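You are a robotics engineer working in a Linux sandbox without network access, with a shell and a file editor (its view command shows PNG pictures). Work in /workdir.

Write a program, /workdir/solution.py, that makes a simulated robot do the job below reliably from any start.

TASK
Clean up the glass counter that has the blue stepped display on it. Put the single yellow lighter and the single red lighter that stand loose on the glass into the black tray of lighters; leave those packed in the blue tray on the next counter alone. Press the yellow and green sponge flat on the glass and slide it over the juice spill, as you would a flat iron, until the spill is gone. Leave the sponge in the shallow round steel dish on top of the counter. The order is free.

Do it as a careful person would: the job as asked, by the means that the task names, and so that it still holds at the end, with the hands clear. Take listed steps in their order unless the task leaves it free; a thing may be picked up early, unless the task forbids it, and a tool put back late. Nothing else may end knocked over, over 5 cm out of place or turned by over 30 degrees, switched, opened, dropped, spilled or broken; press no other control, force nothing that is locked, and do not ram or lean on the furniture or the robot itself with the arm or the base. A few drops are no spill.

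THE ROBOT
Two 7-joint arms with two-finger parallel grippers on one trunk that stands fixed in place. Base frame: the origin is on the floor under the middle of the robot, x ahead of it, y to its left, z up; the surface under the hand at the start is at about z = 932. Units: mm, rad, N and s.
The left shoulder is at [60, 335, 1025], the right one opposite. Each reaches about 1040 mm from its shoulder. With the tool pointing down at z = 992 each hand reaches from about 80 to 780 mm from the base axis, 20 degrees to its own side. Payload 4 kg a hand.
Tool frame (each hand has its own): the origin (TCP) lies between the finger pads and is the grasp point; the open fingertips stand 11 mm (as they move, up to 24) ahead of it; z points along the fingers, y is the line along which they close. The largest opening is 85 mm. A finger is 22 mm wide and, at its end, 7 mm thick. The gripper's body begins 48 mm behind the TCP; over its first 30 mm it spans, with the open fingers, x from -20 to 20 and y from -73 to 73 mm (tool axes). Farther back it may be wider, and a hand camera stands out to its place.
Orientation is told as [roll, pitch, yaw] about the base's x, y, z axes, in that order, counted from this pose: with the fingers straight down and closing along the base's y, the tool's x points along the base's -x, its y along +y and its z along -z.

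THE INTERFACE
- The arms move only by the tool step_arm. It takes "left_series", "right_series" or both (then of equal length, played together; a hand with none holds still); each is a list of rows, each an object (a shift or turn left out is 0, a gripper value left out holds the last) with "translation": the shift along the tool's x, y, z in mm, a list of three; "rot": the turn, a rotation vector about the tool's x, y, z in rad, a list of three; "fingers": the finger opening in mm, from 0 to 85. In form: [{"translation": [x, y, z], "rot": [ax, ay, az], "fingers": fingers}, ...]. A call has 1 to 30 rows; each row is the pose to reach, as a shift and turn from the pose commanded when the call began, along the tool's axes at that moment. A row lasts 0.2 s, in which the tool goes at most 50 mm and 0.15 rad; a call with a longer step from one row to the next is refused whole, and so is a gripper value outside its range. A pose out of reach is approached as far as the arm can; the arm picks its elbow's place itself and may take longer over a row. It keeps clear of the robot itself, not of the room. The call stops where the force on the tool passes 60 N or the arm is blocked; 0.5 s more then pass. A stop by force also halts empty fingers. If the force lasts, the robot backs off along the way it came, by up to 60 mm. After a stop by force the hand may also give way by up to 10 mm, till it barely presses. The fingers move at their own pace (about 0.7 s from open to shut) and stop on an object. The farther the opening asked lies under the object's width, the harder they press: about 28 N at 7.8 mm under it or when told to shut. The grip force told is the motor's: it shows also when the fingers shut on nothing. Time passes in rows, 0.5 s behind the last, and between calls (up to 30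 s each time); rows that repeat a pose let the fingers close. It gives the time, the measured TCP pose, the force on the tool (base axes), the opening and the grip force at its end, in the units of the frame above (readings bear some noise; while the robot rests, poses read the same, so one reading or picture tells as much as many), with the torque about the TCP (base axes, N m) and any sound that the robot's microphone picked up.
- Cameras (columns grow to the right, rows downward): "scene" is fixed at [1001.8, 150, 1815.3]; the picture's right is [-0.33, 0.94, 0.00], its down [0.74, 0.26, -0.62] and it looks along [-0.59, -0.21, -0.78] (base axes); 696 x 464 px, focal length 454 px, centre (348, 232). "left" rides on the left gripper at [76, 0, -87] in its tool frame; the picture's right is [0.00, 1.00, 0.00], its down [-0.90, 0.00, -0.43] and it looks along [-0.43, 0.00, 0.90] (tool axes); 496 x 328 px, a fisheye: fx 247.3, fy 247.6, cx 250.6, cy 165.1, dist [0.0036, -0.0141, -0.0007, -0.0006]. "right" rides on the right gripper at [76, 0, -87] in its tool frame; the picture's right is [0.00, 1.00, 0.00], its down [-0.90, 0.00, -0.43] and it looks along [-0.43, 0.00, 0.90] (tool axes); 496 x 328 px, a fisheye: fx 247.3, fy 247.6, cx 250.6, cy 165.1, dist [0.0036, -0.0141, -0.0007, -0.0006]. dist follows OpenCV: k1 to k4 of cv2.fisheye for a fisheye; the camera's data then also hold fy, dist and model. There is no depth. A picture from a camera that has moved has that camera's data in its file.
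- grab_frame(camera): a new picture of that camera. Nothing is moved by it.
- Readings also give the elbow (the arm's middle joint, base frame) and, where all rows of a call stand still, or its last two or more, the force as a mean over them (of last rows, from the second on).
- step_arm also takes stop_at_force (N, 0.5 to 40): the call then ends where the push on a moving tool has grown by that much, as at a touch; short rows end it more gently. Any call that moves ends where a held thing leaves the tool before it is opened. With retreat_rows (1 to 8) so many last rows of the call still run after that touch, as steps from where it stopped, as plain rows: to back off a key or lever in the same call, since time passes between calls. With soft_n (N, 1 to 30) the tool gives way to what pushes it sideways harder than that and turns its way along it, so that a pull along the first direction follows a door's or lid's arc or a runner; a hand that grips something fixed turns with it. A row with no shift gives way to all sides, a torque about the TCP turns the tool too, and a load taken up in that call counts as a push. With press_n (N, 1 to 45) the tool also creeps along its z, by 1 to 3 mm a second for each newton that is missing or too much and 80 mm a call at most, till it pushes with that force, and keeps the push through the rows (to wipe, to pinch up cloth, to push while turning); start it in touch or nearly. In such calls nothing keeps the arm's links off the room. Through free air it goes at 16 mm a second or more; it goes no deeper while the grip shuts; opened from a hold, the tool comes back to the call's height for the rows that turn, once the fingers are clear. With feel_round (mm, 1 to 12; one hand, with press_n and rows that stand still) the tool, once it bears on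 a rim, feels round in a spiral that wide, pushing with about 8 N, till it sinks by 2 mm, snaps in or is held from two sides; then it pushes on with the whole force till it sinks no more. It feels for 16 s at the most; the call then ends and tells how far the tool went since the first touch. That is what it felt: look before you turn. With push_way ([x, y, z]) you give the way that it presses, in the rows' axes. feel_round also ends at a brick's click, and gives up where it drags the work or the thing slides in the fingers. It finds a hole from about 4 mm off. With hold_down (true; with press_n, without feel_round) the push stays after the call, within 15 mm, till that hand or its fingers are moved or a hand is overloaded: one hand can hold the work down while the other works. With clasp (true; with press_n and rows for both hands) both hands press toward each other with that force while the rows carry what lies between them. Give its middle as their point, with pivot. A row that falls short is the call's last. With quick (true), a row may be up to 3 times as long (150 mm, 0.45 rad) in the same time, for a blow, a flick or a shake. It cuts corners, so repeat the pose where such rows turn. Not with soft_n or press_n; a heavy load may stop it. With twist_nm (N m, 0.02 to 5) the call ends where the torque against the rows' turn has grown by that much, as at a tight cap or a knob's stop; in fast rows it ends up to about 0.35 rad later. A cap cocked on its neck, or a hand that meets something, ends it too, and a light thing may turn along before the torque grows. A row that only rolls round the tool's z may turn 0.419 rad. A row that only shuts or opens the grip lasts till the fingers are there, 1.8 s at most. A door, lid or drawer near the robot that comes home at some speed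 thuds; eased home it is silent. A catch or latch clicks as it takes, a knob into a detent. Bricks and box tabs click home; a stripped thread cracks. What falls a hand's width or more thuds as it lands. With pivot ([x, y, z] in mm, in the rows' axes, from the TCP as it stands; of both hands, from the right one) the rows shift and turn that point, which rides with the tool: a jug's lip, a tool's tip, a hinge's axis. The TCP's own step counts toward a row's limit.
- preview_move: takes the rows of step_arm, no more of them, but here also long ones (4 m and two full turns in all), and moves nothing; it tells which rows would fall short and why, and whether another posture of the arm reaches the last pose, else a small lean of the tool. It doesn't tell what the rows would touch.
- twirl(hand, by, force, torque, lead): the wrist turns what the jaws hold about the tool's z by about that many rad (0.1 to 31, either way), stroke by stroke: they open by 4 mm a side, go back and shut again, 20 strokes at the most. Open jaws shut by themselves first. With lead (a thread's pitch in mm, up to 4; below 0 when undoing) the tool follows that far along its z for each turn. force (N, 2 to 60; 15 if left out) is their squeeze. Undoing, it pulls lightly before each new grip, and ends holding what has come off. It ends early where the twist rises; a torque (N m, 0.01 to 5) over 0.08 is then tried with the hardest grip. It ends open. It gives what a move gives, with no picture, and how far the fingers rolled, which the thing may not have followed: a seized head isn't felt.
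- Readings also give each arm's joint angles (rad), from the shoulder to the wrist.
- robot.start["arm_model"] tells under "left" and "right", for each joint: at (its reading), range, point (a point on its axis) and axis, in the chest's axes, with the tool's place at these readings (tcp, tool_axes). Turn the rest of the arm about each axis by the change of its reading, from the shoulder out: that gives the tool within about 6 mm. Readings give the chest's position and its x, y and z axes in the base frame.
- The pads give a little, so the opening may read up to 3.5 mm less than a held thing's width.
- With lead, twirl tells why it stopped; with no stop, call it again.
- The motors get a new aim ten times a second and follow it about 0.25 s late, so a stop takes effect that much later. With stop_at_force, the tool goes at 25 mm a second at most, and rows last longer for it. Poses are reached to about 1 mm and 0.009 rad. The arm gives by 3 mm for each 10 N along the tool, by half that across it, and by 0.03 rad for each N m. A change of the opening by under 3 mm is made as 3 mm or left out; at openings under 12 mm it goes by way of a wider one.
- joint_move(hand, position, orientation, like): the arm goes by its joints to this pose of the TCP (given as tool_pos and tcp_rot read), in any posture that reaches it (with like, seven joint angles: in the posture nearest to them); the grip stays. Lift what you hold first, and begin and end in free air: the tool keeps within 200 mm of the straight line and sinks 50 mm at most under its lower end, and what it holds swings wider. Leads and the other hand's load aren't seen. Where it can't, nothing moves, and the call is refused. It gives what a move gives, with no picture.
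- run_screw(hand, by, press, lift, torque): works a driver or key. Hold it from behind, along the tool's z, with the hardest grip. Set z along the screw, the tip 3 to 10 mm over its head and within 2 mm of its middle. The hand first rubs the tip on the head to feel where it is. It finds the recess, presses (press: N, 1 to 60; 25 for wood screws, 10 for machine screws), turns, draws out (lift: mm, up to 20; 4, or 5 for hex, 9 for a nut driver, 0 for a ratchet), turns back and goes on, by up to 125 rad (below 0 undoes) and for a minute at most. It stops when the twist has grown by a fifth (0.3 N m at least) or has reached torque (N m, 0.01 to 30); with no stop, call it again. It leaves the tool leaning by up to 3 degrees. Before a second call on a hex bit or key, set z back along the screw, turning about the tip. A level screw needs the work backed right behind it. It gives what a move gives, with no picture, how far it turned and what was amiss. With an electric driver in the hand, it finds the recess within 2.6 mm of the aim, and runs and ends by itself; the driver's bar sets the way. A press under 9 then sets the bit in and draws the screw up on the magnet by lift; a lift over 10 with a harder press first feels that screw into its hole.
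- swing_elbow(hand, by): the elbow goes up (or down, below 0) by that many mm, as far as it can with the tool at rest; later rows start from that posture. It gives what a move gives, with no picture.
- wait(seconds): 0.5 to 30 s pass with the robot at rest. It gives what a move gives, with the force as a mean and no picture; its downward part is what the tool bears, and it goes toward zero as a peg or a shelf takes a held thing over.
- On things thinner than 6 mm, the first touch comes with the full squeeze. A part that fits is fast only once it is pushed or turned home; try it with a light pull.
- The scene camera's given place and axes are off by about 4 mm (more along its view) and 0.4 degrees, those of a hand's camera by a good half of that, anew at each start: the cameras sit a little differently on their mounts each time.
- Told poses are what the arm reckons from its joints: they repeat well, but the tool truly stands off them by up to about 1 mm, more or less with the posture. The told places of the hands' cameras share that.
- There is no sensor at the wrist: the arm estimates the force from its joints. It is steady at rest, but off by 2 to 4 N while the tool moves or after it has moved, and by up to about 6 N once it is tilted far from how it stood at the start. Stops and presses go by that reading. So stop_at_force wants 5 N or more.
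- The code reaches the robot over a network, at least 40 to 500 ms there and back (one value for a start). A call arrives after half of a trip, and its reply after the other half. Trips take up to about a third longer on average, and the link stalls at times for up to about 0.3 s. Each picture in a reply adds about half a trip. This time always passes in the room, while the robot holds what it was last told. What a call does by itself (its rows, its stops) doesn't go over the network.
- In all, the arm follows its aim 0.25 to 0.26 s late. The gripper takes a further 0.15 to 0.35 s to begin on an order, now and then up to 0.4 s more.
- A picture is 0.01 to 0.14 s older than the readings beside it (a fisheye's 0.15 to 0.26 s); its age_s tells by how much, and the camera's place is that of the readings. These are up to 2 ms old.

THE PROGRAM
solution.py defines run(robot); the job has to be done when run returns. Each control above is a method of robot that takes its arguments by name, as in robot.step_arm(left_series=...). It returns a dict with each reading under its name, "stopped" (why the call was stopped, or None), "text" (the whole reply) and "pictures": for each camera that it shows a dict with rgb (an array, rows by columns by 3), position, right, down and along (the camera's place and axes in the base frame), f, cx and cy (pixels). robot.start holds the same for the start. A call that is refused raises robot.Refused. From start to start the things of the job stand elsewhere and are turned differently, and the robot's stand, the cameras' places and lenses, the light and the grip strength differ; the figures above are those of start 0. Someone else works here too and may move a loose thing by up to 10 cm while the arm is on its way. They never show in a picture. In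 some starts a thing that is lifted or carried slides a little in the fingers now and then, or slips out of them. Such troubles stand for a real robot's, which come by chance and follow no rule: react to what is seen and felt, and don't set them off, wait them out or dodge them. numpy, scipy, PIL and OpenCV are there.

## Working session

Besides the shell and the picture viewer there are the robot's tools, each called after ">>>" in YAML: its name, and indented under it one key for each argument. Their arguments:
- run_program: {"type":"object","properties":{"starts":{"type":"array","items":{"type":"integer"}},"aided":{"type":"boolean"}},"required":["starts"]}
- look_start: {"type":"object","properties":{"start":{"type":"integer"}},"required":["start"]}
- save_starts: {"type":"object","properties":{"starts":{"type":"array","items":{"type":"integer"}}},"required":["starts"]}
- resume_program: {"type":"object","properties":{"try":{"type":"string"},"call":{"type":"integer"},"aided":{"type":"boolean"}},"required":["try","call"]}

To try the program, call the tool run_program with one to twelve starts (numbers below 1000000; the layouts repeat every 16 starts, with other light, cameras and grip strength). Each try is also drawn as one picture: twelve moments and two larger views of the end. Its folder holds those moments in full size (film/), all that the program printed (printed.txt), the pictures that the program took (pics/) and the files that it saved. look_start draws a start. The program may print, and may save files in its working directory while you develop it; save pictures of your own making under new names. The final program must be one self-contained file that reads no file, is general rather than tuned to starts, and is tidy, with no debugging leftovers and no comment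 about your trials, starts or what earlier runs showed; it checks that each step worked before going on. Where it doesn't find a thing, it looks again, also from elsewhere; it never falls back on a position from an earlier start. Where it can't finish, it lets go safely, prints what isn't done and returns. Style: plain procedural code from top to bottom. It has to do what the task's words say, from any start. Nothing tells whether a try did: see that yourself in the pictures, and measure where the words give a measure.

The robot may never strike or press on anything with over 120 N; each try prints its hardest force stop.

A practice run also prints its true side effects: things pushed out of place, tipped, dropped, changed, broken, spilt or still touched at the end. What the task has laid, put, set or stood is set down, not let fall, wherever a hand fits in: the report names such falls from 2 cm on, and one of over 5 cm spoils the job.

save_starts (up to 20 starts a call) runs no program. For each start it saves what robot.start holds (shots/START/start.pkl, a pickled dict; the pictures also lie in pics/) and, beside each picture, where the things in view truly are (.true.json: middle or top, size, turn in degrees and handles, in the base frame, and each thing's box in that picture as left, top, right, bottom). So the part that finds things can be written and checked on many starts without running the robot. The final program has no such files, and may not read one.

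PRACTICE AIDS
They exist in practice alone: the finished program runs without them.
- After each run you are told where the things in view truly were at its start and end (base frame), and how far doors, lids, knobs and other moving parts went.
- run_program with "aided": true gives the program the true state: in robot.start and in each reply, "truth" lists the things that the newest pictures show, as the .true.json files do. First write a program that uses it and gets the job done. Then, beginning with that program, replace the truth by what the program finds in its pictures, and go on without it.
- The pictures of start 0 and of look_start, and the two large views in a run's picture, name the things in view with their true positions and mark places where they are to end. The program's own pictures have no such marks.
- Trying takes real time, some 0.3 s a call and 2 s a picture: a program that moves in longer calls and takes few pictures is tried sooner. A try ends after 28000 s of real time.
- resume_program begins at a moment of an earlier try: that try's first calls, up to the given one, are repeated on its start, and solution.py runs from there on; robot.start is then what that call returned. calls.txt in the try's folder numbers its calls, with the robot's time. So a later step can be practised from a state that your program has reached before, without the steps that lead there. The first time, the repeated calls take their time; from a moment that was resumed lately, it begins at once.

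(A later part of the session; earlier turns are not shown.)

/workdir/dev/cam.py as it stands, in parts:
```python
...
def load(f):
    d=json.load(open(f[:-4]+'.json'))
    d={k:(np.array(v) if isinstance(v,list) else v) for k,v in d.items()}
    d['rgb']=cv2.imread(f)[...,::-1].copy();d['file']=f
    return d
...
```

```bash
cd /workdir && cat src/b_see.py
```

```text
# ---------------------------------------------------------------- pictures

def project(view, points):
    """The pixels (column, row) at which the view shows these points."""
    x, y, z = np.moveaxis((points - view["position"]) @ view["axes"], -1, 0)
    if view.get("model") == "fisheye":
        out = np.hypot(x, y) + 1e-9
        angle = np.minimum(np.arctan2(out, z), 1.5)
        scale = angle * np.polyval([*view["dist"][::-1], 1.0], angle ** 2) / out
    else:
        scale = 1 / np.maximum(z, 1.0)
    return np.stack([view["cx"] + view["f"] * x * scale,
                     view["cy"] + view.get("fy", view["f"]) * y * scale], -1)


def sample(image, pixels):
    """The image's values at these pixels; NaN beyond its edge."""
    return ndimage.map_coordinates(image, [pixels[..., 1], pixels[..., 0]], order=1, cval=np.nan)


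def fingertip(opening):
    """How far the fingertips stand ahead of the TCP."""
    return np.sqrt(57.0 ** 2 - (opening / 2 - 5.5) ** 2) - 33.0


def blind_pixels(view):
    """Where a hand camera sees only its own gripper or the rim of its lens."""
    rows, columns = np.indices(view["rgb"].shape[:2])
    blind = np.zeros(rows.shape, np.uint8)
    if view["camera"] == "scene":
        return blind > 0
    gap, tip = view["opening"] / 2, fingertip(view["opening"])
    for side in (1, -1):
        pad = grid([-12, 12], [gap - 1.5, gap + 10], [tip - 38, tip + 1.5])
        joint = grid([-14, 16], [gap - 1, gap + 27], [tip - 50, tip - 32])
        root = grid([-20, 22], [6, 74], [-80, -48])
        palm = grid([-20, 22], [-40, 40], [-80, -58])
        for part in ([pad], [joint, root], [palm]):
            points = placed(np.reshape(part, (-1, 3)) * [1, side, 1], view["tool"])
            cv2.fillConvexPoly(blind, cv2.convexHull(np.int32(project(view, points))), 1)
    return (blind > 0) | (np.hypot(columns - view["cx"], rows - view["cy"]) > 1.04 * view["f"])


def layer(view, name):
    """How surely, from 0 to 1, each pixel has the named colour; NaN where the camera is blind."""
    if "hsv" not in view:
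        balanced = np.float32(view["rgb"] * world["gains"][view["camera"]])
        hue, saturation, value = cv2.split(
            cv2.cvtColor(cv2.GaussianBlur(balanced, (0, 0), 0.7), cv2.COLOR_RGB2HSV))
        view["blind"] = blind_pixels(view)
        view["hsv"] = hue, saturation, value / np.percentile(value[~view["blind"]], 65)
    hue, saturation, value = view["hsv"]

    def tinted(middle, spread, strength, brightness):
        return (ramp(abs(wrap(hue - middle, 360)), spread + 3, spread - 3)
                * ramp(saturation, strength - 0.1, strength + 0.1)
                * ramp(value, 0.7 * brightness, brightness))

    rules = {"red": lambda: tinted(-3, 19, 0.55, 0.4),
             "yellow": lambda: tinted(50, 15, 0.5, 0.5),
             "green": lambda: tinted(130, 32, 0.33, 0.15),
             "blue": lambda: tinted(218, 30, 0.22, 0.25),
             "teal": lambda: tinted(140, 55, 0.3, 0.12),
             "juice": lambda: tinted(21, 19, 0.27, 0.4),
             "sponge": lambda: np.maximum(tinted(110, 52, 0.33, 0.15), tinted(50, 18, 0.45, 0.3)),
             "black": lambda: ramp(value, 0.4, 0.2),
             "dark": lambda: ramp(value, 0.85, 0.15),
             "light": lambda: np.log(value + 0.15)}
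    if name not in view:
        view[name] = np.where(view["blind"], np.nan, rules[name]())
    return view[name]


def white_balance(views):
    """Channel gains that turn the near-grey parts of these pictures grey."""
    pixels = np.concatenate([view["rgb"][::4, ::4].reshape(-1, 3) for view in views]).astype(float)
    pixels = pixels[(pixels.max(1) > 50) & (pixels.max(1) < 245)]
    gains = np.ones(3)
    for share in (70, 50, 35):
        tint = np.ptp(pixels * gains, axis=1) / (pixels * gains).max(1)
        grey = pixels[tint <= np.percentile(tint, share)]
        gains = grey.mean() / grey.mean(0)
    return gains


def mount_error(views):
    """How far a hand camera sits from its told place, in tool axes, by the edges of the pads."""
    grey = np.mean([view["rgb"].mean(2) for view in views], 0)
    grey = ndimage.gaussian_filter(np.minimum(grey, 90), 0.6)
    lens = dict(views[0],
                position=np.mean([(v["position"] - v["tool"][0]) @ v["tool"][1] for v in views], 0),
                axes=np.mean([v["tool"][1].T @ v["axes"] for v in views], 0))
    gap, tip = lens["opening"] / 2, fingertip(lens["opening"])
    points, outward = [], []
    for side in (1, -1):
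        corners = np.array([[11, gap + 7, tip], [11, gap, tip], [-11, gap, tip], [-11, gap, tip - 37]])
        corners[:, 1] *= side
        for a, b in zip(corners, corners[1:]):
            along = project(lens, b) - project(lens, a)
            points += [a + (b - a) * share for share in np.linspace(0.15, 0.85, 10)]
            outward += [side * np.array([-along[1], along[0]]) / np.linalg.norm(along)] * 10

    def sharpness(error):
        pixels = project(lens, np.array(points) - error[..., None, :])
        return (sample(grey, pixels + outward) - sample(grey, pixels - outward)).mean(-1)

    errors = grid(*[np.arange(-10, 10.1, 0.8)] * 3).reshape(-1, 3)
    return climb(sharpness, errors[np.argmax(sharpness(errors))], np.full(3, 0.4))[0]


# ---------------------------------------------------------------- finding things

def agreement(views, name, points, least=2, unseen=0.0):
    """The share of the views that show the colour at each point, where enough of them see it."""
    values = np.array([sample(layer(view, name), project(view, points)) for view in views])
    seen = np.isfinite(values).sum(0)
    return np.where(seen >= min(least, len(views)), np.nansum(values, 0) / np.maximum(seen, 1), unseen)


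def counter_grid(spacing, heights):
    """Points over the part of the counter that the hands can reach."""
    return grid(np.arange(180, 950, spacing), np.arange(-680, 680, spacing),
                world["glass"] + np.array(heights))


def lumps(views, name, spacing, heights, most=6):
    """The largest clusters of points above the glass that have this colour in every view."""
    points = counter_grid(spacing, heights)
    labels, count = ndimage.label(agreement(views, name, points) > 0.72)
    sizes = np.bincount(labels.ravel(), minlength=count + 1)[1:]
    return [points[labels == k + 1] for k in np.argsort(-sizes)[:most] if sizes[k] >= 8]


def hull_outline(points):
    """For a convex solid, a function that gives its outline as seen from an eye."""
    def outline(eye):
        ahead = -eye / np.linalg.norm(eye)
        rays = points - eye
        flat = rays @ np.linalg.svd(ahead[None])[2][1:].T / (rays @ ahead)[:, None]
        return points[cv2.convexHull(np.float32(flat), returnPoints=False)[:, 0]]
    return outline


def lighter_outline(eye):
    """The outline of what shows of a lighter's oval body, whose top lies under its head."""
    half = np.array([LIGHTER_WIDTH, LIGHTER_THICKNESS, LIGHTER_BODY]) / 2
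    arc = np.array([level(bearing(eye / half) + turn) for turn in np.linspace(-90, 90, 9) * DEG])
    foot = arc[::-1] if eye[2] > -half[2] else -arc
    return np.vstack([arc + UP, foot - UP]) * half


def outline_contrast(view, name, outline, pose, band):
    """How well an outline parts the colour from its surroundings, and how much of it is in view."""
    corners = placed(outline((view["position"] - pose[0]) @ pose[1]), pose)
    corners = np.vstack([corners, corners[0]])
    run = np.r_[0, np.cumsum(np.linalg.norm(np.diff(project(view, corners), axis=0), axis=1))]
    stops = np.linspace(0, run[-1], 72, endpoint=False)
    pixels = project(view, np.column_stack([np.interp(stops, run, axis) for axis in corners.T]))
    along = np.roll(pixels, -1, 0) - np.roll(pixels, 1, 0)
    outward = along[:, ::-1] * [1, -1] / (np.linalg.norm(along, axis=1, keepdims=True) + 1e-9)
    outward *= np.sign(np.sum(outward * (pixels - pixels.mean(0))))
    reach = max(2.5, band * view["f"] / np.linalg.norm(pose[0] - view["position"]))
    offsets = reach * np.array([-0.25, -0.6, -1.0, 0.25, 0.6, 1.0])[:, None, None]
    values = sample(layer(view, name), pixels + offsets * outward)
    contrast = (values[:3] - values[3:]).mean(0)
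    return np.nansum(contrast) / len(contrast), np.isfinite(contrast).mean()


def match(views, shape, pose, band):
    """How well a shape fits the views at that pose, up to 1."""
    contrast, seen = np.sum([outline_contrast(view, name, outline, pose, band)
                             for view in views for name, outline in shape["parts"]], 0)
    return contrast / (seen + 0.15 * len(shape["parts"]))


def fit(views, shape, pose, free, bands):
    """Fit a pose to the views; free lists which of x, y, z and the turns about them may change."""
    def changed(change):
        full = np.zeros(6)
        full[free] = change
        return pose[0] + full[:3], turned(full[3:] / shape["radius"]) @ pose[1]

    for band in bands:
        pose = changed(climb(lambda change: match(views, shape, changed(change), band),
                             np.zeros(len(free)), np.full(len(free), 0.7 * band))[0])
    return match(views, shape, pose, 1.5 * bands[-1]), pose


SLIDING, RISING, TUMBLING = [0, 1, 5], [0, 1, 2, 5], [0, 1, 2, 3, 4, 5]
SPONGE = {"radius": 40, "parts": [
    ("green", hull_outline(slab(SPONGE_LENGTH, SPONGE_WIDTH, 9, SPONGE_HEIGHT / 2, 6))),
    ("sponge", hull_outline(slab(SPONGE_LENGTH, SPONGE_WIDTH, -SPONGE_HEIGHT / 2, SPONGE_HEIGHT / 2, 6)))]}
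TRAY = {"radius": 70, "parts": [(name, hull_outline(slab(TRAY_LENGTH - 1, TRAY_WIDTH - 1, 0, TRAY_HEIGHT)))
                                for name in ("black", "dark")]}


def lighter_shape(colour, radius=12):
    return {"radius": radius, "parts": [(colour, lighter_outline)]}


def best_of(fits, least):
    """The pose of the best fit, or None if it isn't good enough."""
    quality, pose = max(fits, key=lambda entry: entry[0], default=(0, None))
    trace("quality", round(quality, 2), [round(f[0], 2) for f in fits])  #DEV
    return pose if quality > least else None


def long_way(points):
    """The bearing in which a cluster of points is longest."""
    return bearing(np.linalg.eigh(np.cov(points[:, :2].T))[1][:, 1])


def find_sponge(views, free):
    """The pose of the sponge's middle, with x along its length and z out of its green side."""
    lies = [(16, 0)] + [(34, 0), (16, 180), (31, 90), (31, -90)] * (free == TUMBLING)
    rough = [fit(views, SPONGE, (over_glass(lump.mean(0), height),
                                 turned(long_way(lump) * UP) @ turned([roll * DEG, 0, 0])), SLIDING, [12])
             for lump in lumps(views, "sponge", 6, [20, 32, 44, 56]) for height, roll in lies]
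    rough.sort(key=lambda entry: -entry[0])
    return best_of([fit(views, SPONGE, pose, free, [8, 4]) for _, pose in rough[:2]], 0.5)


def row_shows(views, tray):
    """How clearly a row of metal heads stands out between black lanes, up to 1."""
    heads = grid(np.linspace(-79, 79, 6), [0], [TRAY_FLOOR + LIGHTER_HEIGHT - 4])
    lanes = grid(np.linspace(-80, 80, 9), [-36, 36], [TRAY_HEIGHT / 2])
    lanes, heads = (agreement(views, "black", placed(points, tray), 1, np.nan) for points in (lanes, heads))
    return np.nan_to_num(lanes, nan=0.7).mean() - np.nan_to_num(heads, nan=0.5).mean()


def find_tray(views, near=None):
    """The pose of the middle of the black tray's underside, with x along its length."""
    starts = [(over_glass(lump.mean(0)), turned((long_way(lump) + turn) * UP))
              for lump in lumps(views, "black", 8, [10, 28, 46], 4) if len(lump) > 150
              for turn in (0, -0.7, 0.7)]
    fits = [fit(views, TRAY, pose, SLIDING, [30, 10, 4]) for pose in starts]
    if near is not None:
        fits.append(fit(views, TRAY, near, SLIDING, [10, 4]))
        fits = [entry for entry in fits if apart(entry[1][0], near[0]) < 150]
    return best_of([((quality + row_shows(views, pose)) / 2, pose) for quality, pose in fits], 0.38)


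def find_lighter(views, colour):
    """The pose of the middle of a lighter's coloured body, with x along its width and z its length."""
    fits = []
    for lump in lumps(views, colour, 4, np.arange(4, 112, 6), 8):
        if np.ptp(lump, axis=0).max() > 100:
            continue
        for yaw in (0, 60, 120):
            pose = over_glass(lump.mean(0), LIGHTER_BODY / 2), turned(yaw * DEG * UP)
            fits.append(fit(views, lighter_shape(colour), pose, SLIDING, [6, 2.5]))
        pose = lump.mean(0), turned((long_way(lump) + np.pi / 2) * UP) @ turned([np.pi / 2, 0, 0])
        quality, pose = fit(views, lighter_shape(colour, 25), pose, RISING, [6, 2.5])
        fits.append((quality - 0.05, pose))
    return best_of(fits, 0.45)


def rim_strength(views, centres, blur):
    """How much of an edge the views show all round the rim of a dish at each centre, up to 1."""
    outward = np.array([level(angle) for angle in np.arange(0, 360, 9) * DEG])
    total = weight = 0
    for view in views:
        light = layer(view, "light")
        slopes = [ndimage.gaussian_filter(light, blur, order=order, truncate=2.5) * blur
                  for order in ((0, 1), (1, 0))]
        pixels = project(view, centres[..., None, :] + DISH_RADIUS * outward)
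        along = np.roll(pixels, 1, -2) - np.roll(pixels, -1, -2)
        along /= np.linalg.norm(along, axis=-1, keepdims=True) + 1e-9
        right, down = (sample(slope, pixels) for slope in slopes)
        edge = abs(right * along[..., 1] - down * along[..., 0])
        edge = np.tanh(15 * (edge - 2 * abs(right * along[..., 0] + down * along[..., 1])))
        total = total + np.nansum(np.maximum(edge, 0), -1)
        weight = weight + np.isfinite(edge).sum(-1)
    return total / (weight + 0.3 * len(outward))


def find_dish(views, near=None, within=130):
    """The point of the glass under the middle of the steel dish."""
    centres = counter_grid(4, [DISH_HEIGHT]).reshape(-1, 3)
    if near is not None:
        centres = centres[apart(centres.T, near) < within]
    centre = centres[np.argmax(rim_strength(views, centres, 1.5))]
    centres = centre + grid(np.arange(-5, 5.1, 0.5), np.arange(-5, 5.1, 0.5), [0]).reshape(-1, 3)
    strength = rim_strength(views, centres, 1.0)
    return best_of([(strength.max(), over_glass(centres[np.argmax(strength)]))], 0.3)


def juice_patches(views):
    """Patches of the glass that look juice-coloured from every side, as (sharpness, points).

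    Only what lies flat on the glass has its edge in the same place in all views.
    """
    points = counter_grid(2, [0])[:, :, 0]
    share = ndimage.gaussian_filter(agreement(views, "juice", points), 1.0)
    labels, count = ndimage.label(ndimage.binary_opening(share > 0.62, iterations=2))
    patches = []
    for k in range(1, count + 1):
        patch = ndimage.binary_fill_holes(labels == k)
        around = ndimage.binary_dilation(patch, iterations=7) & ~ndimage.binary_dilation(patch, iterations=2)
        patches.append((share[patch].mean() - share[around].mean(), points[patch]))
    return patches


def find_goods(views):
    """Points that fill the boxes and the display standing on the glass."""
    points = counter_grid(10, np.arange(14, 370, 12))
    filled = np.zeros(points.shape[:3], bool)
    for name in ("blue", "teal", "yellow", "juice"):
        base = agreement(views, name, points[:, :, :2]).mean(2)
        base = ndimage.binary_opening(ndimage.uniform_filter(base, 3) > 0.6, np.ones((3, 3)))
        columns = agreement(views, name, points[base], 1, float(name == "blue")) > 0.6
        gaps = np.cumsum(~columns, 1)
        filled[base] |= np.cumsum((columns & (gaps < 5))[:, ::-1], 1)[:, ::-1] > 0
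    return points[filled]
```

```bash
cd /workdir && cat dev/lib1.py; echo ------; cat dev/off.py; echo -----; cat dev/data.py; echo ------; cat dev/t1.py; echo -----; cat dev/trace.py; echo ----; cat dev/t5.py
```

```text
import numpy as np, cv2, pickle, json, time
from scipy.spatial.transform import Rotation
UP = np.array([0.0, 0.0, 1.0])
SHOULDER = {"left": np.array([60.0, 335.0, 1025.0]), "right": np.array([60.0, -335.0, 1025.0])}
now = {}
def wrap(a, period=2*np.pi):
    return (a + period / 2) % period - period / 2
def level(a):
    return np.array([np.cos(a), np.sin(a), 0.0])
def leaning(heading, lean):
    z = level(heading) * np.sin(lean) - UP * np.cos(lean)
    x = level(heading) * np.cos(lean) + UP * np.sin(lean)
    return np.column_stack([x, np.cross(z, x), z])
def tool_pose(hand):
    turn = Rotation.from_euler("xyz", now[hand + "_tcp_rot"]).as_matrix()
    return np.array(now[hand + "_tool_pos"], float), turn @ np.diag([-1.0, 1.0, -1.0])
def heading_and_swing(hand, p, R, twist=0.0):
    axis = np.cross(-UP, R[:, 2])
    swing = axis / (np.linalg.norm(axis) + 1e-12) * np.arctan2(np.linalg.norm(axis), -R[2, 2])
    x = Rotation.from_rotvec(-swing).apply(R[:, 0])
    out = p - SHOULDER[hand]
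    middle = np.arctan2(out[1], out[0]) + twist
    return middle + wrap(np.arctan2(x[1], x[0]) - middle), swing
def between(hand, a, b, step, twist=0.0):
    h0, s0 = heading_and_swing(hand, *a, twist)
    h1, s1 = heading_and_swing(hand, *b)
    n = int(max(np.linalg.norm(b[0] - a[0]) / step, (abs(h1 - h0) + np.linalg.norm(s1 - s0)) / 0.14)) + 1
    return [(a[0] + (b[0] - a[0]) * t, Rotation.from_rotvec(s0 + (s1 - s0) * t).as_matrix() @ leaning(h0 + (h1 - h0) * t, 0)) for t in np.arange(1, n + 1) / n]
def move(robot, hand, p, R, step=45):
    twist = now[hand + "_joint angles"][6] * (0.5 if hand == "right" else -0.5)
    poses = between(hand, tool_pose(hand), (np.array(p, float), R), step, twist)
    for k in range(0, len(poses), 30):
        p0, R0 = tool_pose(hand)
        rows = [{"translation": (R0.T @ (q - p0)).tolist(), "rot": Rotation.from_matrix(R0.T @ Q).as_rotvec().tolist()} for q, Q in poses[k:k + 30]]
        now.update(robot.step_arm(**{hand + "_series": rows}))
    q,Q=tool_pose(hand)
    if now['stopped'] or np.linalg.norm(q-p)>6: print(hand,p,q,now['stopped'],now[hand+'_joint angles'])
------
import sys,time;sys.path.insert(0,'/workdir/dev')
from data import *;from tile import tile;import cam
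for f in('src/a_head.py','src/b_see.py','dev/trace.py'):exec(open('/workdir/'+f).read())
np.set_printoptions(precision=1,suppress=True,linewidth=200)
def mkview(e):
    v=dict(e[2],camera=e[1],tag=e[0],truth=e[3]);v['axes']=np.column_stack([v['right'],v['down'],v['along']])
    if e[1]!='scene':
        h=e[1];v['tool']=np.array(e[4][h+'_tool_pos']),Rotation.from_euler('xyz',e[4][h+'_tcp_rot']).as_matrix()@np.diag([-1.,1,-1]);v['opening']=e[4][h+'_grip_width'];v['cx']-=1.7;v['cy']-=1.1
    return v
def prep(L):
    V=[mkview(e) for e in L];world['gains']={};world['glass']=glass(L)
    for c in('left','right','scene'):
        S=[v for v in V if v['camera']==c and v['tag']=='survey'];world['gains'][c]=white_balance(S)
        if c!='scene':
            d=mount_error(S)
            for v in V:
                if v['camera']==c:v['position']=v['position']+v['tool'][1]@d
    return V
def sel(V,tag,c=None):return [v for v in V if v['tag']==tag and (c is None or v['camera'] in c)]
def err(pose,t,dz=0):
    if pose is None:return None
    if 'corners' in t:
        c=np.array(t['corners']);yaw=bearing(max(c[1]-c[0],c[2]-c[1],key=lambda v:np.hypot(*v[:2])))/DEG
    else:yaw=t['yaw']
    return np.r_[pose[0]-t.get('centre',t.get('top'))+[0,0,dz],wrap(bearing(pose[1][:,0])/DEG-yaw,180),np.arccos(min(1,pose[1][2,2]))/DEG]
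def show_fit(v,name,pts,size=260,pad=10):
    u=project(v,pts);rays=(pts-v['position'])@v['axes'];C=pts[cv2.convexHull(np.float32(rays[:,:2]/rays[:,2:]),returnPoints=False)[:,0]]
    E=[np.linspace(a,b,10) for a,b in zip(C,np.roll(C,1,0))]
    l=np.nan_to_num(layer(v,name),nan=.5)
    return np.vstack([cam.overlay(v,E,size,.7,pad),cam.overlay(dict(v,rgb=np.dstack([l*255]*3)),E,size,1,pad)])
def tpose(t,dz=0):
    if 'corners' in t:
        c=np.array(t['corners']);yaw=bearing(max(c[1]-c[0],c[2]-c[1],key=lambda v:np.hypot(*v[:2])))
    else:yaw=t['yaw']*DEG
    return np.array(t.get('centre',t.get('top')))-[0,0,dz],turned(yaw*UP)
-----
import pickle,glob,numpy as np
def logs(pat='runs/008_*'):
    for d in sorted(glob.glob('/workdir/'+pat)):
        yield d.split('/')[-1],pickle.load(open(d+'/log.pkl','rb'))
def truth(L,name,k=0):
    for e in L:
        T=[t for t in e[3] if t['name']==name]
        if len(T)>k:return T[k]
def glass(L): return truth(L,'lighter')['foot_top_z'][0]
------
from off import *
import off
Q=[]
off.trace=lambda *a:Q.append((float(a[1]),[float(x) for x in sorted(set(a[2]))[::-1][1:4]]))
for n,L in logs():
    V=prep(L);print(n,world['gains']['left'].round(2)*100);SR=sel(V,'survey','right');SL=sel(V,'survey','left')
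    def show(name,f):
        T=time.time();r=f();print('   ',name,r,Q[-1],'%.1fs'%(time.time()-T))
    G=world['glass'];world['glass']=932
    show('sponge',lambda:err(find_sponge(SR,RISING),truth(L,'sponge')));world['glass']=G
    show('sponge1',lambda:err(find_sponge(sel(V,'sponge'),SLIDING),truth(L,'sponge')))
    D=np.array(truth(L,'used ashtray')['top'])
    show('dish',lambda:find_dish(SR)-D);show('dish1',lambda:find_dish(sel(V,'dish'),D)-D)
    show('tray',lambda:err(find_tray(SL+sel(V,'survey','scene')),truth(L,'black lighter tray'),4))
    show('tray1',lambda:err(find_tray(sel(V,'tray')[1:]),truth(L,'black lighter tray'),4))
    for k,c in enumerate(('yellow','red')):
        show(c,lambda:err(find_lighter(SL,c),truth(L,'lighter',k),8.5))
        show(c+'2',lambda:err(find_lighter(sel(V,'lighter')[2*k:2*k+2],c),truth(L,'lighter',k),8.5))
    for vs in(SR+SL,sel(V,'spill')):print('    juice',[(round(float(s),2),len(p)*4,p.mean(0)[:2]) for s,p in juice_patches(vs) if len(p)>60])
-----
def trace(*a):
    print('  .',*a)
----
from off import *
import off
off.trace=lambda *a:0
ims=[];D=[]
for n,L in logs():
    V=prep(L);T=time.time();P=find_goods(sel(V,'survey'));G=world['glass']
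    for v in V:layer(v,'red')
    D.append((L,V,G))
    H=np.zeros((78,137));np.maximum.at(H,(np.int32((950-P[:,0])/10),np.int32((680-P[:,1])/10)),P[:,2]-G)
    im=cv2.resize(cv2.applyColorMap(np.uint8(np.sqrt(H/370)*255),cv2.COLORMAP_TURBO),None,fx=3,fy=3,interpolation=0)
    for e in L:
        for t in e[3]:
            if t['name'] in('rolling paper box','incense box','blue counter display'):
                c=placed(slab(*t['size'][:2],0,0),tpose(t));cv2.polylines(im,[cv2.convexHull(np.int32(np.c_[685-c[:,1],955-c[:,0]]*.3))],True,(255,255,255))
    ims.append(im)
print(time.time()-T)
tile(ims,4,'t.png')
for w,t in((24,12),(23,11),(22.5,10.5),(23,10),(24,11)):
    off.LIGHTER_WIDTH,off.LIGHTER_THICKNESS=w,t;E=[]
    for L,V,G in D:
        for k,c in enumerate(('yellow','red')):
            q,p=fit(sel(V,'lighter')[2*k:2*k+2],lighter_shape(c),tpose(truth(L,'lighter',k),8.5),SLIDING,[6,2.5]);E.append(np.r_[err(p,truth(L,'lighter',k),8.5),q*100])
    print(w,t,np.mean(E,0),np.std(E,0))
for l,w,h in((199,99,50),(197,97,50),(198,98,48),(195,95,50)):
    sh={"radius": 70, "parts": [(name, hull_outline(slab(l, w, 0, h))) for name in ("black", "dark")]}
    for sl in(slice(0,1),slice(1,2)):
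        E=[]
        for L,V,G in D:
            q,p=fit(sel(V,'tray')[sl],sh,tpose(truth(L,'black lighter tray'),4),SLIDING,[10,4]);E.append(np.r_[err(p,truth(L,'black lighter tray'),4),q*100,100*row_shows(sel(V,'tray')[sl],p)])
        print(l,w,h,np.mean(E,0),np.std(E,0))
```

View /workdir/start0/pics/000_scene.png

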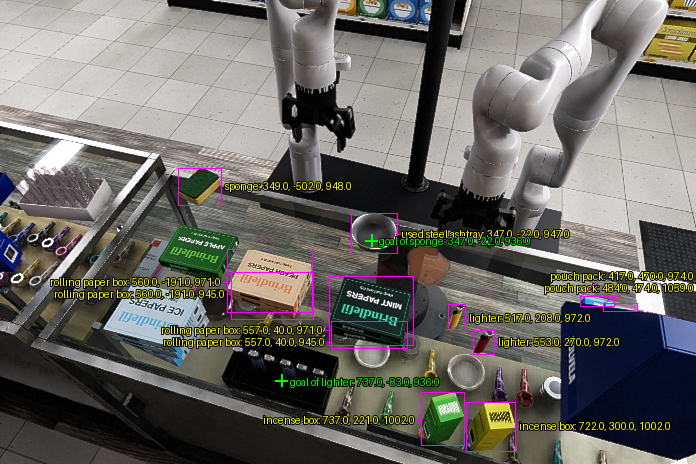

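```bash
cd /workdir && cat solution.py | tail -60; ls runs/007_start0 runs/006_start0 runs/008_start17; cat dev/cam.py dev/tile.py
```

```text
    z = level(heading) * np.sin(lean) - UP * np.cos(lean)
    x = level(heading) * np.cos(lean) + UP * np.sin(lean)
    return np.column_stack([x, np.cross(z, x), z])
def tool_pose(hand):
    turn = Rotation.from_euler("xyz", now[hand + "_tcp_rot"]).as_matrix()
    return np.array(now[hand + "_tool_pos"], float), turn @ np.diag([-1.0, 1.0, -1.0])
def heading_and_swing(hand, p, R, twist=0.0):
    axis = np.cross(-UP, R[:, 2])
    swing = axis / (np.linalg.norm(axis) + 1e-12) * np.arctan2(np.linalg.norm(axis), -R[2, 2])
    x = Rotation.from_rotvec(-swing).apply(R[:, 0])
    out = p - SHOULDER[hand]
    middle = np.arctan2(out[1], out[0]) + twist
    return middle + wrap(np.arctan2(x[1], x[0]) - middle), swing
def between(hand, a, b, step, twist=0.0):
    h0, s0 = heading_and_swing(hand, *a, twist)
    h1, s1 = heading_and_swing(hand, *b)
    n = int(max(np.linalg.norm(b[0] - a[0]) / step, (abs(h1 - h0) + np.linalg.norm(s1 - s0)) / 0.14)) + 1
    return [(a[0] + (b[0] - a[0]) * t, Rotation.from_rotvec(s0 + (s1 - s0) * t).as_matrix() @ leaning(h0 + (h1 - h0) * t, 0)) for t in np.arange(1, n + 1) / n]
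def move(robot, hand, p, R, step=45):
    twist = now[hand + "_joint angles"][6] * (0.5 if hand == "right" else -0.5)
    poses = between(hand, tool_pose(hand), (np.array(p, float), R), step, twist)
    for k in range(0, len(poses), 30):
        p0, R0 = tool_pose(hand)
        rows = [{"translation": (R0.T @ (q - p0)).tolist(), "rot": Rotation.from_matrix(R0.T @ Q).as_rotvec().tolist()} for q, Q in poses[k:k + 30]]
        now.update(robot.step_arm(**{hand + "_series": rows}))
    q,Q=tool_pose(hand)
    if now['stopped'] or np.linalg.norm(q-p)>6: print(hand,p,q,now['stopped'],now[hand+'_joint angles'])
LOG=[]
def snap(robot,c,tag):
    r=robot.grab_frame(camera=c)
    LOG.append((tag,c,r['pictures'][c],r['truth'],{k:v for k,v in now.items() if k not in('pictures','truth','text','arm_model')}))
def thing(name,k=0):
    for e in LOG[::-1]:
        L=[t for t in e[3] if t['name']==name]
        if len(L)>k:
            t=L[k];c=t.get('centre',t.get('top'));return np.array([c[0],c[1],938.])
def run(robot):
    now.update(robot.start);rad=np.radians;T=time.time()
    p,R=tool_pose('left');move(robot,'left',[p[0],p[1],1220],R)
    for y,x,az,t in((90,380,-15,45),(260,400,-10,45),(380,270,0,35)):
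        move(robot,'left',[x,y,1200],leaning(rad(az),rad(t)));snap(robot,'left','survey')
    move(robot,'left',[230,480,1220],leaning(rad(20),rad(10)))
    for y in(-460,-260,-60,140):
        move(robot,'right',[300,y,1170],leaning(0,rad(22)));snap(robot,'right','survey')
        if y==-460:snap(robot,'scene','survey')
    Y=thing('lighter',0);Rd=thing('lighter',1)
    c=Y+[-150,-80,0]
    for dy in(50,-50):
        move(robot,'right',c+[-70,dy,110],leaning(0,rad(25)));snap(robot,'right','spill')
    c=thing('used steel ashtray');move(robot,'right',c+[-70,0,110],leaning(0,rad(25)));snap(robot,'right','dish')
    c=thing('sponge');move(robot,'right',c+[0,0,100],leaning(0,0));snap(robot,'right','sponge')
    move(robot,'right',[250,-420,1200],leaning(0,0.2))
    for c in (Y,Rd):
        for az in(35,-25):
            move(robot,'left',c-120*level(rad(az))+[0,0,120],leaning(rad(az),rad(40)));snap(robot,'left','lighter')
    c=thing('black lighter tray')
    if c is not None:
        for d in([-130,80,140],[-45,0,135]):
            move(robot,'left',c+d,leaning(rad(-20),rad(45)));snap(robot,'left','tray')
    pickle.dump(LOG,open('log.pkl','wb'));print(time.time()-T)
runs/006_start0:
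calls.txt
film
film.png
pics
printed.txt
solution.py

runs/007_start0:
calls.txt
film
film.png
pics
printed.txt
solution.py

runs/008_start17:
calls.txt
film
film.png
log.pkl
pics
printed.txt
solution.py
import numpy as np,cv2,json
def load(f):
    d=json.load(open(f[:-4]+'.json'))
    d={k:(np.array(v) if isinstance(v,list) else v) for k,v in d.items()}
    d['rgb']=cv2.imread(f)[...,::-1].copy();d['file']=f
    return d
def project(p,X):
    d=np.asarray(X,float)-p['position']
    x,y,z=d@p['right'],d@p['down'],d@p['along']
    if p.get('model')=='fisheye':
        r=np.hypot(x,y)+1e-9;t=np.arctan2(r,z);k=p['dist'];t2=t*t
        s=t*(1+t2*(k[0]+t2*(k[1]+t2*(k[2]+t2*k[3]))))/r
    else: s=1/np.maximum(z,1)
    return np.stack([p['cx']+p['f']*x*s,p['cy']+p.get('fy',p['f'])*y*s],-1)
def box(c,yaw,l,w,z0,z1):
    a=np.radians(yaw);u=np.array([np.cos(a),np.sin(a),0]);v=np.array([-u[1],u[0],0])
    C=[np.array([c[0],c[1],0])+u*l/2*i+v*w/2*j for i,j in((1,1),(1,-1),(-1,-1),(-1,1))]
    E=[]
    for k in range(4):
        for z in(z0,z1):E.append(np.linspace(C[k]+[0,0,z],C[k-1]+[0,0,z],20))
        E.append(np.linspace(C[k]+[0,0,z0],C[k]+[0,0,z1],20))
    return E
def ring(c,r,z):
    t=np.linspace(0,2*np.pi,60);return [np.c_[c[0]+r*np.cos(t),c[1]+r*np.sin(t),z+0*t]]
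def overlay(p,E,size=480,g=.6,pad=12):
    U=[project(p,e) for e in E];A=np.vstack(U);c=(A.min(0)+A.max(0))/2;h=(A.max(0)-A.min(0)).max()/2+pad
    s=size/(2*h);M=np.array([[s,0,size/2-s*c[0]],[0,s,size/2-s*c[1]]])
    im=cv2.warpAffine((255*(p['rgb'][...,::-1]/255.)**g).astype(np.uint8),M,(size,size),flags=cv2.INTER_CUBIC)
    for u in U:cv2.polylines(im,[np.int32((u*s+M[:,2])*16)],False,(255,0,255),1,cv2.LINE_AA,4)
    return im
def ortho(p,z,x0,x1,y0,y1,res=1.0):
    xs=np.arange(x1,x0,-res);ys=np.arange(y1,y0,-res)
    X=np.stack(np.broadcast_arrays(xs[:,None],ys[None,:],z),-1)
    u=project(p,X).astype(np.float32)
    return cv2.remap(p['rgb'],u[...,0],u[...,1],cv2.INTER_LINEAR)
import sys,cv2,numpy as np
def tile(ims,cols,out=None,labels=None):
    h=max(i.shape[0] for i in ims);w=max(i.shape[1] for i in ims)
    rows=(len(ims)+cols-1)//cols
    M=np.zeros((rows*h,cols*w,3),np.uint8)
    for k,i in enumerate(ims):
        if i.ndim==2:i=np.dstack([i]*3)
        i=np.ascontiguousarray(i.astype(np.uint8))
        if labels: cv2.putText(i,str(labels[k]),(3,14),0,0.5,(255,0,255),1)
        M[k//cols*h:k//cols*h+i.shape[0],k%cols*w:k%cols*w+i.shape[1]]=i
    if out:cv2.imwrite(out,M)
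    return M
if __name__=='__main__':
    cols=int(sys.argv[1]);sc=float(sys.argv[2])
    tile([cv2.resize(cv2.imread(f),None,fx=sc,fy=sc,interpolation=cv2.INTER_CUBIC if sc>1 else cv2.INTER_AREA) for f in sys.argv[3:]],cols,'/workdir/dev/t.png',[f.split('/')[-3][-8:]+' '+f.split('/')[-1][:-4] for f in sys.argv[3:]])
```

```bash
cd /workdir && for k in 004 005 006 007; do echo "=== $k"; sed -n '/^def run/,$p' runs/${k}_start0/solution.py; done; cat dev/lib0.py
```

```text
=== 004
def run(robot):
    note(robot.start)
    rad=np.radians;G=932
    move(robot,'left',[350,330,1250],lean(rad(-90),0))
    move(robot,'right',[350,-350,1200],lean(rad(90),0))
    c=np.array([366,125])
    move(robot,'right',[c[0]-50,c[1],G+90],lean(rad(4),0.4));snap(robot,'right')
    move(robot,'right',[349,-502,G+90],lean(rad(-11),0))
    snap(robot,'scene')
    move(robot,'right',[349,-502,G+30],lean(rad(-11),0))
    move(robot,'right',fingers=44,hold=2)
    move(robot,'right',[349,-502,G+100])
    move(robot,'right',[c[0],c[1]+45,G+100],lean(rad(4),0))
    move(robot,'right',[c[0],c[1]+45,G+38])
    path(robot,'right',[c+[0,45]]*5,press_n=8)
    for k in range(2):
        t=np.arange(1,31)/30*2*np.pi
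        path(robot,'right',c+np.c_[35*np.sin(t),45*np.cos(t)],press_n=8)
        snap(robot,'right')
    move(robot,'right',pose('right')[0]+[0,0,70])
    move(robot,'right',[347,-22,G+100])
    move(robot,'right',[347,-22,G+65])
    move(robot,'right',[347,-22,G+25],step=2,stop_at_force=6)
    snap(robot,'right')
    move(robot,'right',fingers=66,hold=2)
    move(robot,'right',[347,-22,G+120])
    snap(robot,'right')
    move(robot,'right',[c[0]-50,c[1],G+90],lean(rad(4),0.4),fingers=85);snap(robot,'right')
    move(robot,'right',[349,-502,G+190],lean(rad(-11),0))
    snap(robot,'scene')
    # lighters
    for xy,az,w,dst,az2 in(((517,208),-37,12,(709,-50),4),((553,270),33,24,(706,-12),4)):
        R=lean(rad(az),rad(45));p=np.array([*xy,G+56])-12*R[:,2]
        move(robot,'left',p+[0,0,120],R,fingers=50)
        move(robot,'left',p,R)
        snap(robot,'left')
        move(robot,'left',p,R,fingers=w-8,hold=3)
        snap(robot,'left')
        move(robot,'left',p+[0,0,75],R)
        R=lean(rad(az2),rad(45));p=np.array([*dst,G+4+56])-12*R[:,2]
        move(robot,'left',p+[0,0,71],R)
        snap(robot,'left')
        print([t for t in S['truth'] if t['name']=='lighter'][:2])
        move(robot,'left',p+[0,0,8],R)
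        move(robot,'left',p+[0,0,-6],R,step=1,stop_at_force=6)
        snap(robot,'left')
        move(robot,'left',fingers=w+12,hold=2)
        move(robot,'left',p-50*R[:,2]+[0,0,20],R)
        snap(robot,'left')
        move(robot,'left',p+[-50,0,120],R)
    move(robot,'left',[350,330,1250],R)
=== 005
def run(robot):
    note(robot.wait(seconds=0.5))
    rad=np.radians;G=932
    c=np.array([366,125])
    for w in(40,34,28):
        move(robot,'right',[349,-502,G+30],fingers=w,hold=2)
    sp(robot)
    move(robot,'right',[349,-502,G+100])
    move(robot,'right',[c[0],c[1]+45,G+100],lean(rad(4),0))
    sp(robot)
    move(robot,'right',[c[0],c[1]+45,G+38])
    path(robot,'right',[c+[0,45]]*5,press_n=7)
    for k in range(3):
        t=np.arange(1,31)/30*2*np.pi
        path(robot,'right',c+np.c_[(35+10*k)*np.sin(t)*(-1)**k,45*np.cos(t)],press_n=7)
        sp(robot)
    move(robot,'right',pose('right')[0]+[0,0,70])
    move(robot,'right',[347,-22,G+100])
    sp(robot)
    d=np.array([347,-22,0])-[t for t in S['truth'] if t['name']=='sponge'][0]['centre'];p=pose('right')[0]+d
    move(robot,'right',[p[0],p[1],G+65])
    for z in(56,50,44,38,34):
        move(robot,'right',[p[0],p[1],G+z],step=2)
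    sp(robot)
    move(robot,'right',fingers=50,hold=2)
    move(robot,'right',fingers=70,hold=2)
    sp(robot)
    move(robot,'right',[p[0],p[1],G+120])
    sp(robot)
    robot.wait(seconds=10)
    move(robot,'right',[c[0]-50,c[1]-30,G+70],lean(rad(-20),0.4),fingers=85);sp(robot)
=== 006
def run(robot):
    note(robot.wait(seconds=0.5))
    rad=np.radians;G=932
    p=np.array([347,-22])
    path(robot,'right',[p]*8,press_n=16)
    sp(robot)
    z=pose('right')[0][2]
    move(robot,'right',[*p,z-6],fingers=50,hold=2)
    sp(robot)
    move(robot,'right',[*p,z-6],fingers=70,hold=2)
    sp(robot)
    move(robot,'right',[p[0],p[1],G+100])
    robot.wait(seconds=5)
    sp(robot)
    move(robot,'right',[p[0],p[1],G+100],lean(rad(94),0),fingers=55)
    move(robot,'right',[p[0],p[1],G+75])
    path(robot,'right',[p]*12,press_n=15)
    sp(robot)
    move(robot,'right',[p[0],p[1],G+100])
    sp(robot)
    robot.wait(seconds=20)
    sp(robot)
=== 007
def run(robot):
    note(robot.wait(seconds=0.5))
    rad=np.radians;G=932
    for tilt,off in((10,3),(18,6)):
        R=lean(rad(4),rad(tilt));p=np.array([347+off,-22,G+27])-18*R[:,2]
        move(robot,'right',p+[0,0,25],R,fingers=28)
        move(robot,'right',p,R,step=5)
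        sp(robot)
        move(robot,'right',p+4*R[:,2],R,fingers=70,hold=2)
        move(robot,'right',p-60*R[:,2],R)
        robot.wait(seconds=8)
        sp(robot);snap(robot,'scene')
        if tilt==10:
            move(robot,'right',p,R)
            move(robot,'right',p-5*R[:,2],R,fingers=28,hold=2)
import numpy as np, cv2, pickle
from scipy.spatial.transform import Rotation as Rot
DOWN=np.diag([-1.,1.,-1.])
S={}
def note(r):
    S['r']=r
    if 'truth' in r and r['truth']: S['truth']=r['truth']
    return r
def pose(h):
    r=S['r']
    return np.array(r[h+'_tool_pos'],float), Rot.from_euler('xyz',r[h+'_tcp_rot']).as_matrix()@DOWN
def lean(az,tilt):
    a=np.array([np.cos(az),np.sin(az),0]);u=np.array([0,0,1.])
    z=a*np.sin(tilt)-u*np.cos(tilt); x=a*np.cos(tilt)+u*np.sin(tilt)
    return np.column_stack([x,np.cross(z,x),z])
def rows_to(h,p,R,fingers=None,step=40,turn=0.13,hold=0):
    p0,R0=pose(h)
    if p is None:p=p0
    if R is None:R=R0
    d=R0.T@(np.array(p)-p0); w=Rot.from_matrix(R0.T@R).as_rotvec()
    n=int(max(1,np.ceil(np.linalg.norm(d)/step),np.ceil(np.linalg.norm(w)/turn)))
    rows=[{'translation':(d*k/n).tolist(),'rot':(w*k/n).tolist()} for k in list(range(1,n+1))+[n]*hold]
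    if fingers is not None:
        for r in rows:r['fingers']=fingers
    return rows
def move(robot,h,p=None,R=None,fingers=None,step=40,turn=0.13,hold=0,**kw):
    if p is None:p=pose(h)[0]
    if R is None:R=pose(h)[1]
    for k in range(5):
        rows=rows_to(h,p,R,fingers,step,turn,hold)
        r=note(robot.step_arm(**{h+'_series':rows[:30]},**kw))
        if len(rows)<=30 or r['stopped']:break
    q,Q=pose(h)
    print(h,'t',r['t'],'->',np.round(p,1),'err',np.round(q-p,1),round(Rot.from_matrix(Q.T@R).magnitude(),3),'F',r[h+'_contact_force'],'w',r[h+'_grip_width'],r[h+'_grasp_force'],'q',np.round(r[h+'_joint angles'],1),(r['stopped'] or '')[:60],[l for l in r['text'].split('\n') if not l.startswith(('left','right','chest','t:','stopped'))])
    return r
def snap(robot,c):
    r=robot.grab_frame(camera=c)
    if r.get('truth'): S['truth']=r['truth']
    return r
def path(robot,h,pts,**kw):
    p0,R0=pose(h)
    rows=[{'translation':(R0.T@np.array([q[0]-p0[0],q[1]-p0[1],0])).tolist()} for q in pts]
    r=note(robot.step_arm(**{h+'_series':rows},**kw))
    print('path',r['t'],r[h+'_tool_pos'],r[h+'_tcp_rot'],r[h+'_contact_force'],r[h+'_grip_width'],r[h+'_grasp_force'],r['stopped'],[l for l in r['text'].split('\n') if not l.startswith(('left','right','chest','t:'))])
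```

```bash
cd /workdir && python3 - <<'E'
import pickle,json
s=pickle.load(open('shots/2/start.pkl','rb'))
print(s.keys())
print(s['arm_model'])
print(open('shots/2/pics/000_scene.true.json').read()[:3500])
E
cat runs/007_start0/printed.txt | cut -c1-260 | tail -30; cat runs/007_start0/calls.txt | cut -c1-200 | tail -8
```

```text
dict_keys(['stopped', 'text', 't', 'left_tool_pos', 'left_tcp_rot', 'left_contact_force', 'left_moment', 'left_grip_width', 'left_grasp_force', 'left_joint angles', 'left_elbow', 'right_tool_pos', 'right_tcp_rot', 'right_contact_force', 'right_moment', 'right_grip_width', 'right_grasp_force', 'right_joint angles', 'right_elbow', 'chest position', 'chest axes', 'pictures', 'arm_model'])
{'left': {'at': [-0.47316, 0.10053, 0.56322, 1.23639, -0.05411, 1.82003, -2.12075], 'range': [[-3.05433, 3.05433], [-2.19911, 2.19911], [-3.05433, 3.05433], [0.03491, 2.53073], [-3.05433, 3.05433], [-2.04204, 2.04204], [-3.05433, 3.05433]], 'point': [[60.0, 330.0, -128.4], [57.6, 334.8, 0.0], [73.4, 350.1, 209.3], [97.7, 356.4, 418.3], [208.8, 525.4, 469.3], [262.6, 612.8, 495.4], [262.6, 612.8, 327.9]], 'axis': [[0.0, 0.0, -1.0], [-0.4557, 0.8901, 0.0], [0.0893, 0.0457, 0.995], [-0.8582, 0.5105, 0.0536], [0.5068, 0.8261, 0.2464], [-0.8525, 0.5227, 0.0011], [-0.0011, 0.0003, -1.0]], 'slides': [False, False, False, False, False, False, False], 'tcp': [262.5, 612.8, 185.9], 'tool_axes': [[-1.0, 0.0001, 0.0011], [0.0001, 1.0, 0.0003], [-0.0011, 0.0003, -1.0]]}, 'right': {'at': [0.71541, 0.28152, -0.03368, 1.10357, 0.00942, 1.75685, 2.39546], 'range': [[-3.05433, 3.05433], [-2.19911, 2.19911], [-3.05433, 3.05433], [0.03491, 2.53073], [-3.05433, 3.05433], [-2.04204, 2.04204], [-3.05433, 3.05433]], 'point': [[60.0, -330.0, -128.4], [63.5, -334.1, 0.0], [111.8, -300.5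, 202.1], [151.6, -257.5, 404.3], [297.7, -113.8, 442.8], [374.1, -43.0, 462.4], [373.9, -42.9, 294.9]], 'axis': [[0.0, 0.0, 1.0], [-0.6559, 0.7549, 0.0], [-0.2097, -0.1822, -0.9606], [-0.6799, 0.7332, 0.0094], [-0.7218, -0.667, -0.1847], [-0.6787, 0.7344, 0.0], [0.0002, 0.0001, 1.0]], 'slides': [False, False, False, False, False, False, False], 'tcp': [373.9, -42.9, 152.9], 'tool_axes': [[-1.0, 0.0002, 0.0002], [0.0002, 1.0, -0.0001], [-0.0002, -0.0001, -1.0]]}}
{"time_s": 0.0, "things": [{"name": "lighter", "centre": [564.0, 274.0, 981.0], "size": [24.0, 12.0, 79.0], "yaw": -35.0, "tilt": 0, "foot_top_z": [942.0, 1021.0], "box": [481, 267, 494, 305]}, {"name": "black lighter tray", "top": [790.0, 190.0, 946.0], "size": [190.0, 90.0], "yaw": -172.0}, {"name": "lighter", "centre": [598.0, 337.0, 981.0], "size": [24.0, 12.0, 79.0], "yaw": -55.0, "tilt": 0, "foot_top_z": [942.0, 1021.0], "box": [516, 261, 529, 299]}, {"name": "sponge", "centre": [400.0, -250.0, 958.0], "corners": [[361.0, -212.0, 971.0], [350.0, -271.0, 945.0], [438.0, -287.0, 945.0], [449.0, -228.0, 959.0]], "top_z": 974.0, "box": [175, 367, 235, 435]}, {"name": "used ashtray", "top": [401.0, -49.0, 946.0], "size": [66.0, 66.0], "yaw": 67.0}, {"name": "used steel ashtray", "centre": [401.0, -49.0, 956.0], "size": [110.0, 105.0, 29.0], "yaw": 67.0, "tilt": 0, "foot_top_z": [942.0, 971.0], "box": [270, 309, 332, 361]}, {"name": "pouch pack", "centre": [511.0, 655.0, 1069.0], "size": [55.0, 30.0, 72.0], "yaw": -85.0, "tilt": 0, "foot_top_z": [1033.0, 1105.0], "box": [570, 142, 590, 155]}, {"name": "pouch pack", "centre": [518.0, 597.0, 1069.0], "size": [55.0, 30.0, 72.0], "yaw": -85.0, "tilt": 0, "foot_top_z": [1033.0, 1105.0], "box": [559, 152, 577, 165]}, {"name": "pouch pack", "centre": [446.0, 649.0, 984.0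], "size": [55.0, 30.0, 72.0], "yaw": -84.0, "tilt": 0, "foot_top_z": [948.0, 1020.0], "box": [535, 165, 553, 178]}, {"name": "pouch pack", "centre": [452.0, 591.0, 984.0], "size": [55.0, 30.0, 72.0], "yaw": -84.0, "tilt": 0, "foot_top_z": [948.0, 1020.0], "box": [523, 175, 544, 189]}, {"name": "pouch pack", "centre": [523.0, 539.0, 1069.0], "size": [55.0, 30.0, 72.0], "yaw": -85.0, "tilt": 0, "foot_top_z": [1033.0, 1105.0], "box": [544, 163, 564, 180]}, {"name": "pouch pack", "centre": [456.0, 533.0, 984.0], "size": [55.0, 30.0, 72.0], "yaw": -85.0, "tilt": 0, "foot_top_z": [948.0, 1020.0], "box": [507, 185, 531, 207]}, {"name": "pouch pack", "centre": [579.0, 661.0, 1154.0], "size": [55.0, 30.0, 72.0], "yaw": -85.0, "tilt": 0, "foot_top_z": [1118.0, 1190.0], "box": [612, 117, 627, 128]}, {"name": "rolling paper box", "centre": [619.0, -123.0, 981.0], "size": [150.0, 110.0, 26.0], "yaw": -85.0, "tilt": 0, "foot_top_z": [968.0, 994.0], "box": [295, 377, 417, 464]}, {"name": "pouch pack", "centre": [583.0, 603.0, 1154.0], "size": [55.0, 30.0, 72.0], "yaw": -85.0, "tilt": 0, "foot_top_z": [1118.0, 1190.0], "box": [599, 127, 614, 138]}, {"name": "rolling paper box", "centre": [619.0, -123.0, 955.0], "size": [150.0, 110.0, 26.0], "yaw": -88.0, "tilt": 0, "foot_top_z": [942.0, 968.0], "box": [295, 428, 417, 464]}]}
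right t 66.1 -> [ 346.9  -22.2 1001.7] err [-0.8 -1.4 -4.2] 0.006 F [2.9, -0.7, -1.3] w 30.4 10.8 q [ 1.2  0.2  0.3  1.8  0.1  1.  -0.8]  []
right t 67.7 -> [346.9 -22.2 976.7] err [0.7 0.  1.9] 0.007 F [1.7, -1.7, 2.1] w 30.8 11.2 q [ 1.2  0.3  0.3  1.8  0.1  1.  -0.8]  []
    42 [([351.0, -22.0, 961.0], [[391.0, 12.0, 965.0], [308.0, 3.0, 967.0], [311.0, -54.0, 966.0], [395.0, -52.0, 964.0]], 989.0), ([349.0, -23.0, 947.0], None, None)]
right t 69.0 -> [347.6 -22.2 972.8] err [-0.8 -0.4 -2.5] 0.005 F [0.5, -2.0, -1.3] w 70.8 0.0 q [ 1.2  0.3  0.3  1.8  0.1  0.9 -0.8]  []
right t 70.2 -> [ 336.5  -22.9 1035.8] err [ 0.3 -0.1  0.9] 0.005 F [-1.1, -1.6, -1.6] w 70.8 0.1 q [ 1.2  0.2  0.3  1.7  0.1  1.1 -0.9]  []
    71 [([356.0, -22.0, 967.0], [[401.0, 10.0, 967.0], [308.0, 5.0, 966.0], [311.0, -55.0, 966.0], [404.0, -50.0, 967.0]], 995.0), ([349.0, -23.0, 947.0], None, None)]
right t 80.2 -> [346.9 -22.2 976.7] err [-0.2  0.1 -0.4] 0.003 F [-2.1, -1.3, -1.8] w 70.8 0.1 q [ 1.1  0.3  0.3  1.8  0.1  1.  -0.8]  []
right t 81.9 -> [346.  -22.3 981.7] err [0.7 0.6 2.1] 0.008 F [-1.5, -2.1, 0.1] w 31.2 8.8 q [ 1.1  0.2  0.3  1.8  0.1  1.  -0.8]  []
right t 82.9 -> [ 347.5  -22.4 1001.1] err [-0.9 -0.2 -1.7] 0.006 F [-0.1, -1.4, -2.0] w 30.8 9.1 q [ 1.3  0.2  0.3  1.9  0.2  0.9 -1. ]  []
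right t 84.5 -> [347.5 -22.4 976.1] err [0.5 0.1 2.9] 0.006 F [2.4, -2.1, 5.8] w 31.2 10.3 q [ 1.3  0.2  0.3  1.9  0.2  0.8 -1. ]  []
    109 [([361.0, -21.0, 963.0], [[403.0, 13.0, 972.0], [318.0, 4.0, 962.0], [322.0, -52.0, 962.0], [406.0, -51.0, 971.0]], 997.0), ([348.0, -23.0, 947.0], None, None)]
right t 86.6 -> [348.7 -22.3 972.3] err [-0.4 -0.2 -3.5] 0.008 F [1.4, -1.8, 0.0] w 70.4 0.1 q [ 1.2  0.2  0.3  1.9  0.2  0.8 -1. ]  []
right t 87.6 -> [ 329.   -23.7 1033.2] err [ 0.2  1.1 -0.1] 0.005 F [1.5, -0.6, -0.2] w 70.4 0.0 q [ 1.3  0.1  0.3  1.8  0.3  1.  -1.1]  []
    140 [([360.0, -22.0, 966.0], [[404.0, 10.0, 970.0], [311.0, 5.0, 963.0], [315.0, -55.0, 963.0], [408.0, -49.0, 969.0]], 996.0), ([348.0, -23.0, 947.0], None, None)]
44 82.9 s step_arm
45 84.5 s step_arm
46 84.6 s grab_frame
47 86.6 s step_arm
48 87.6 s step_arm
49 96.2 s wait
50 96.3 s grab_frame
51 96.6 s grab_frame
```

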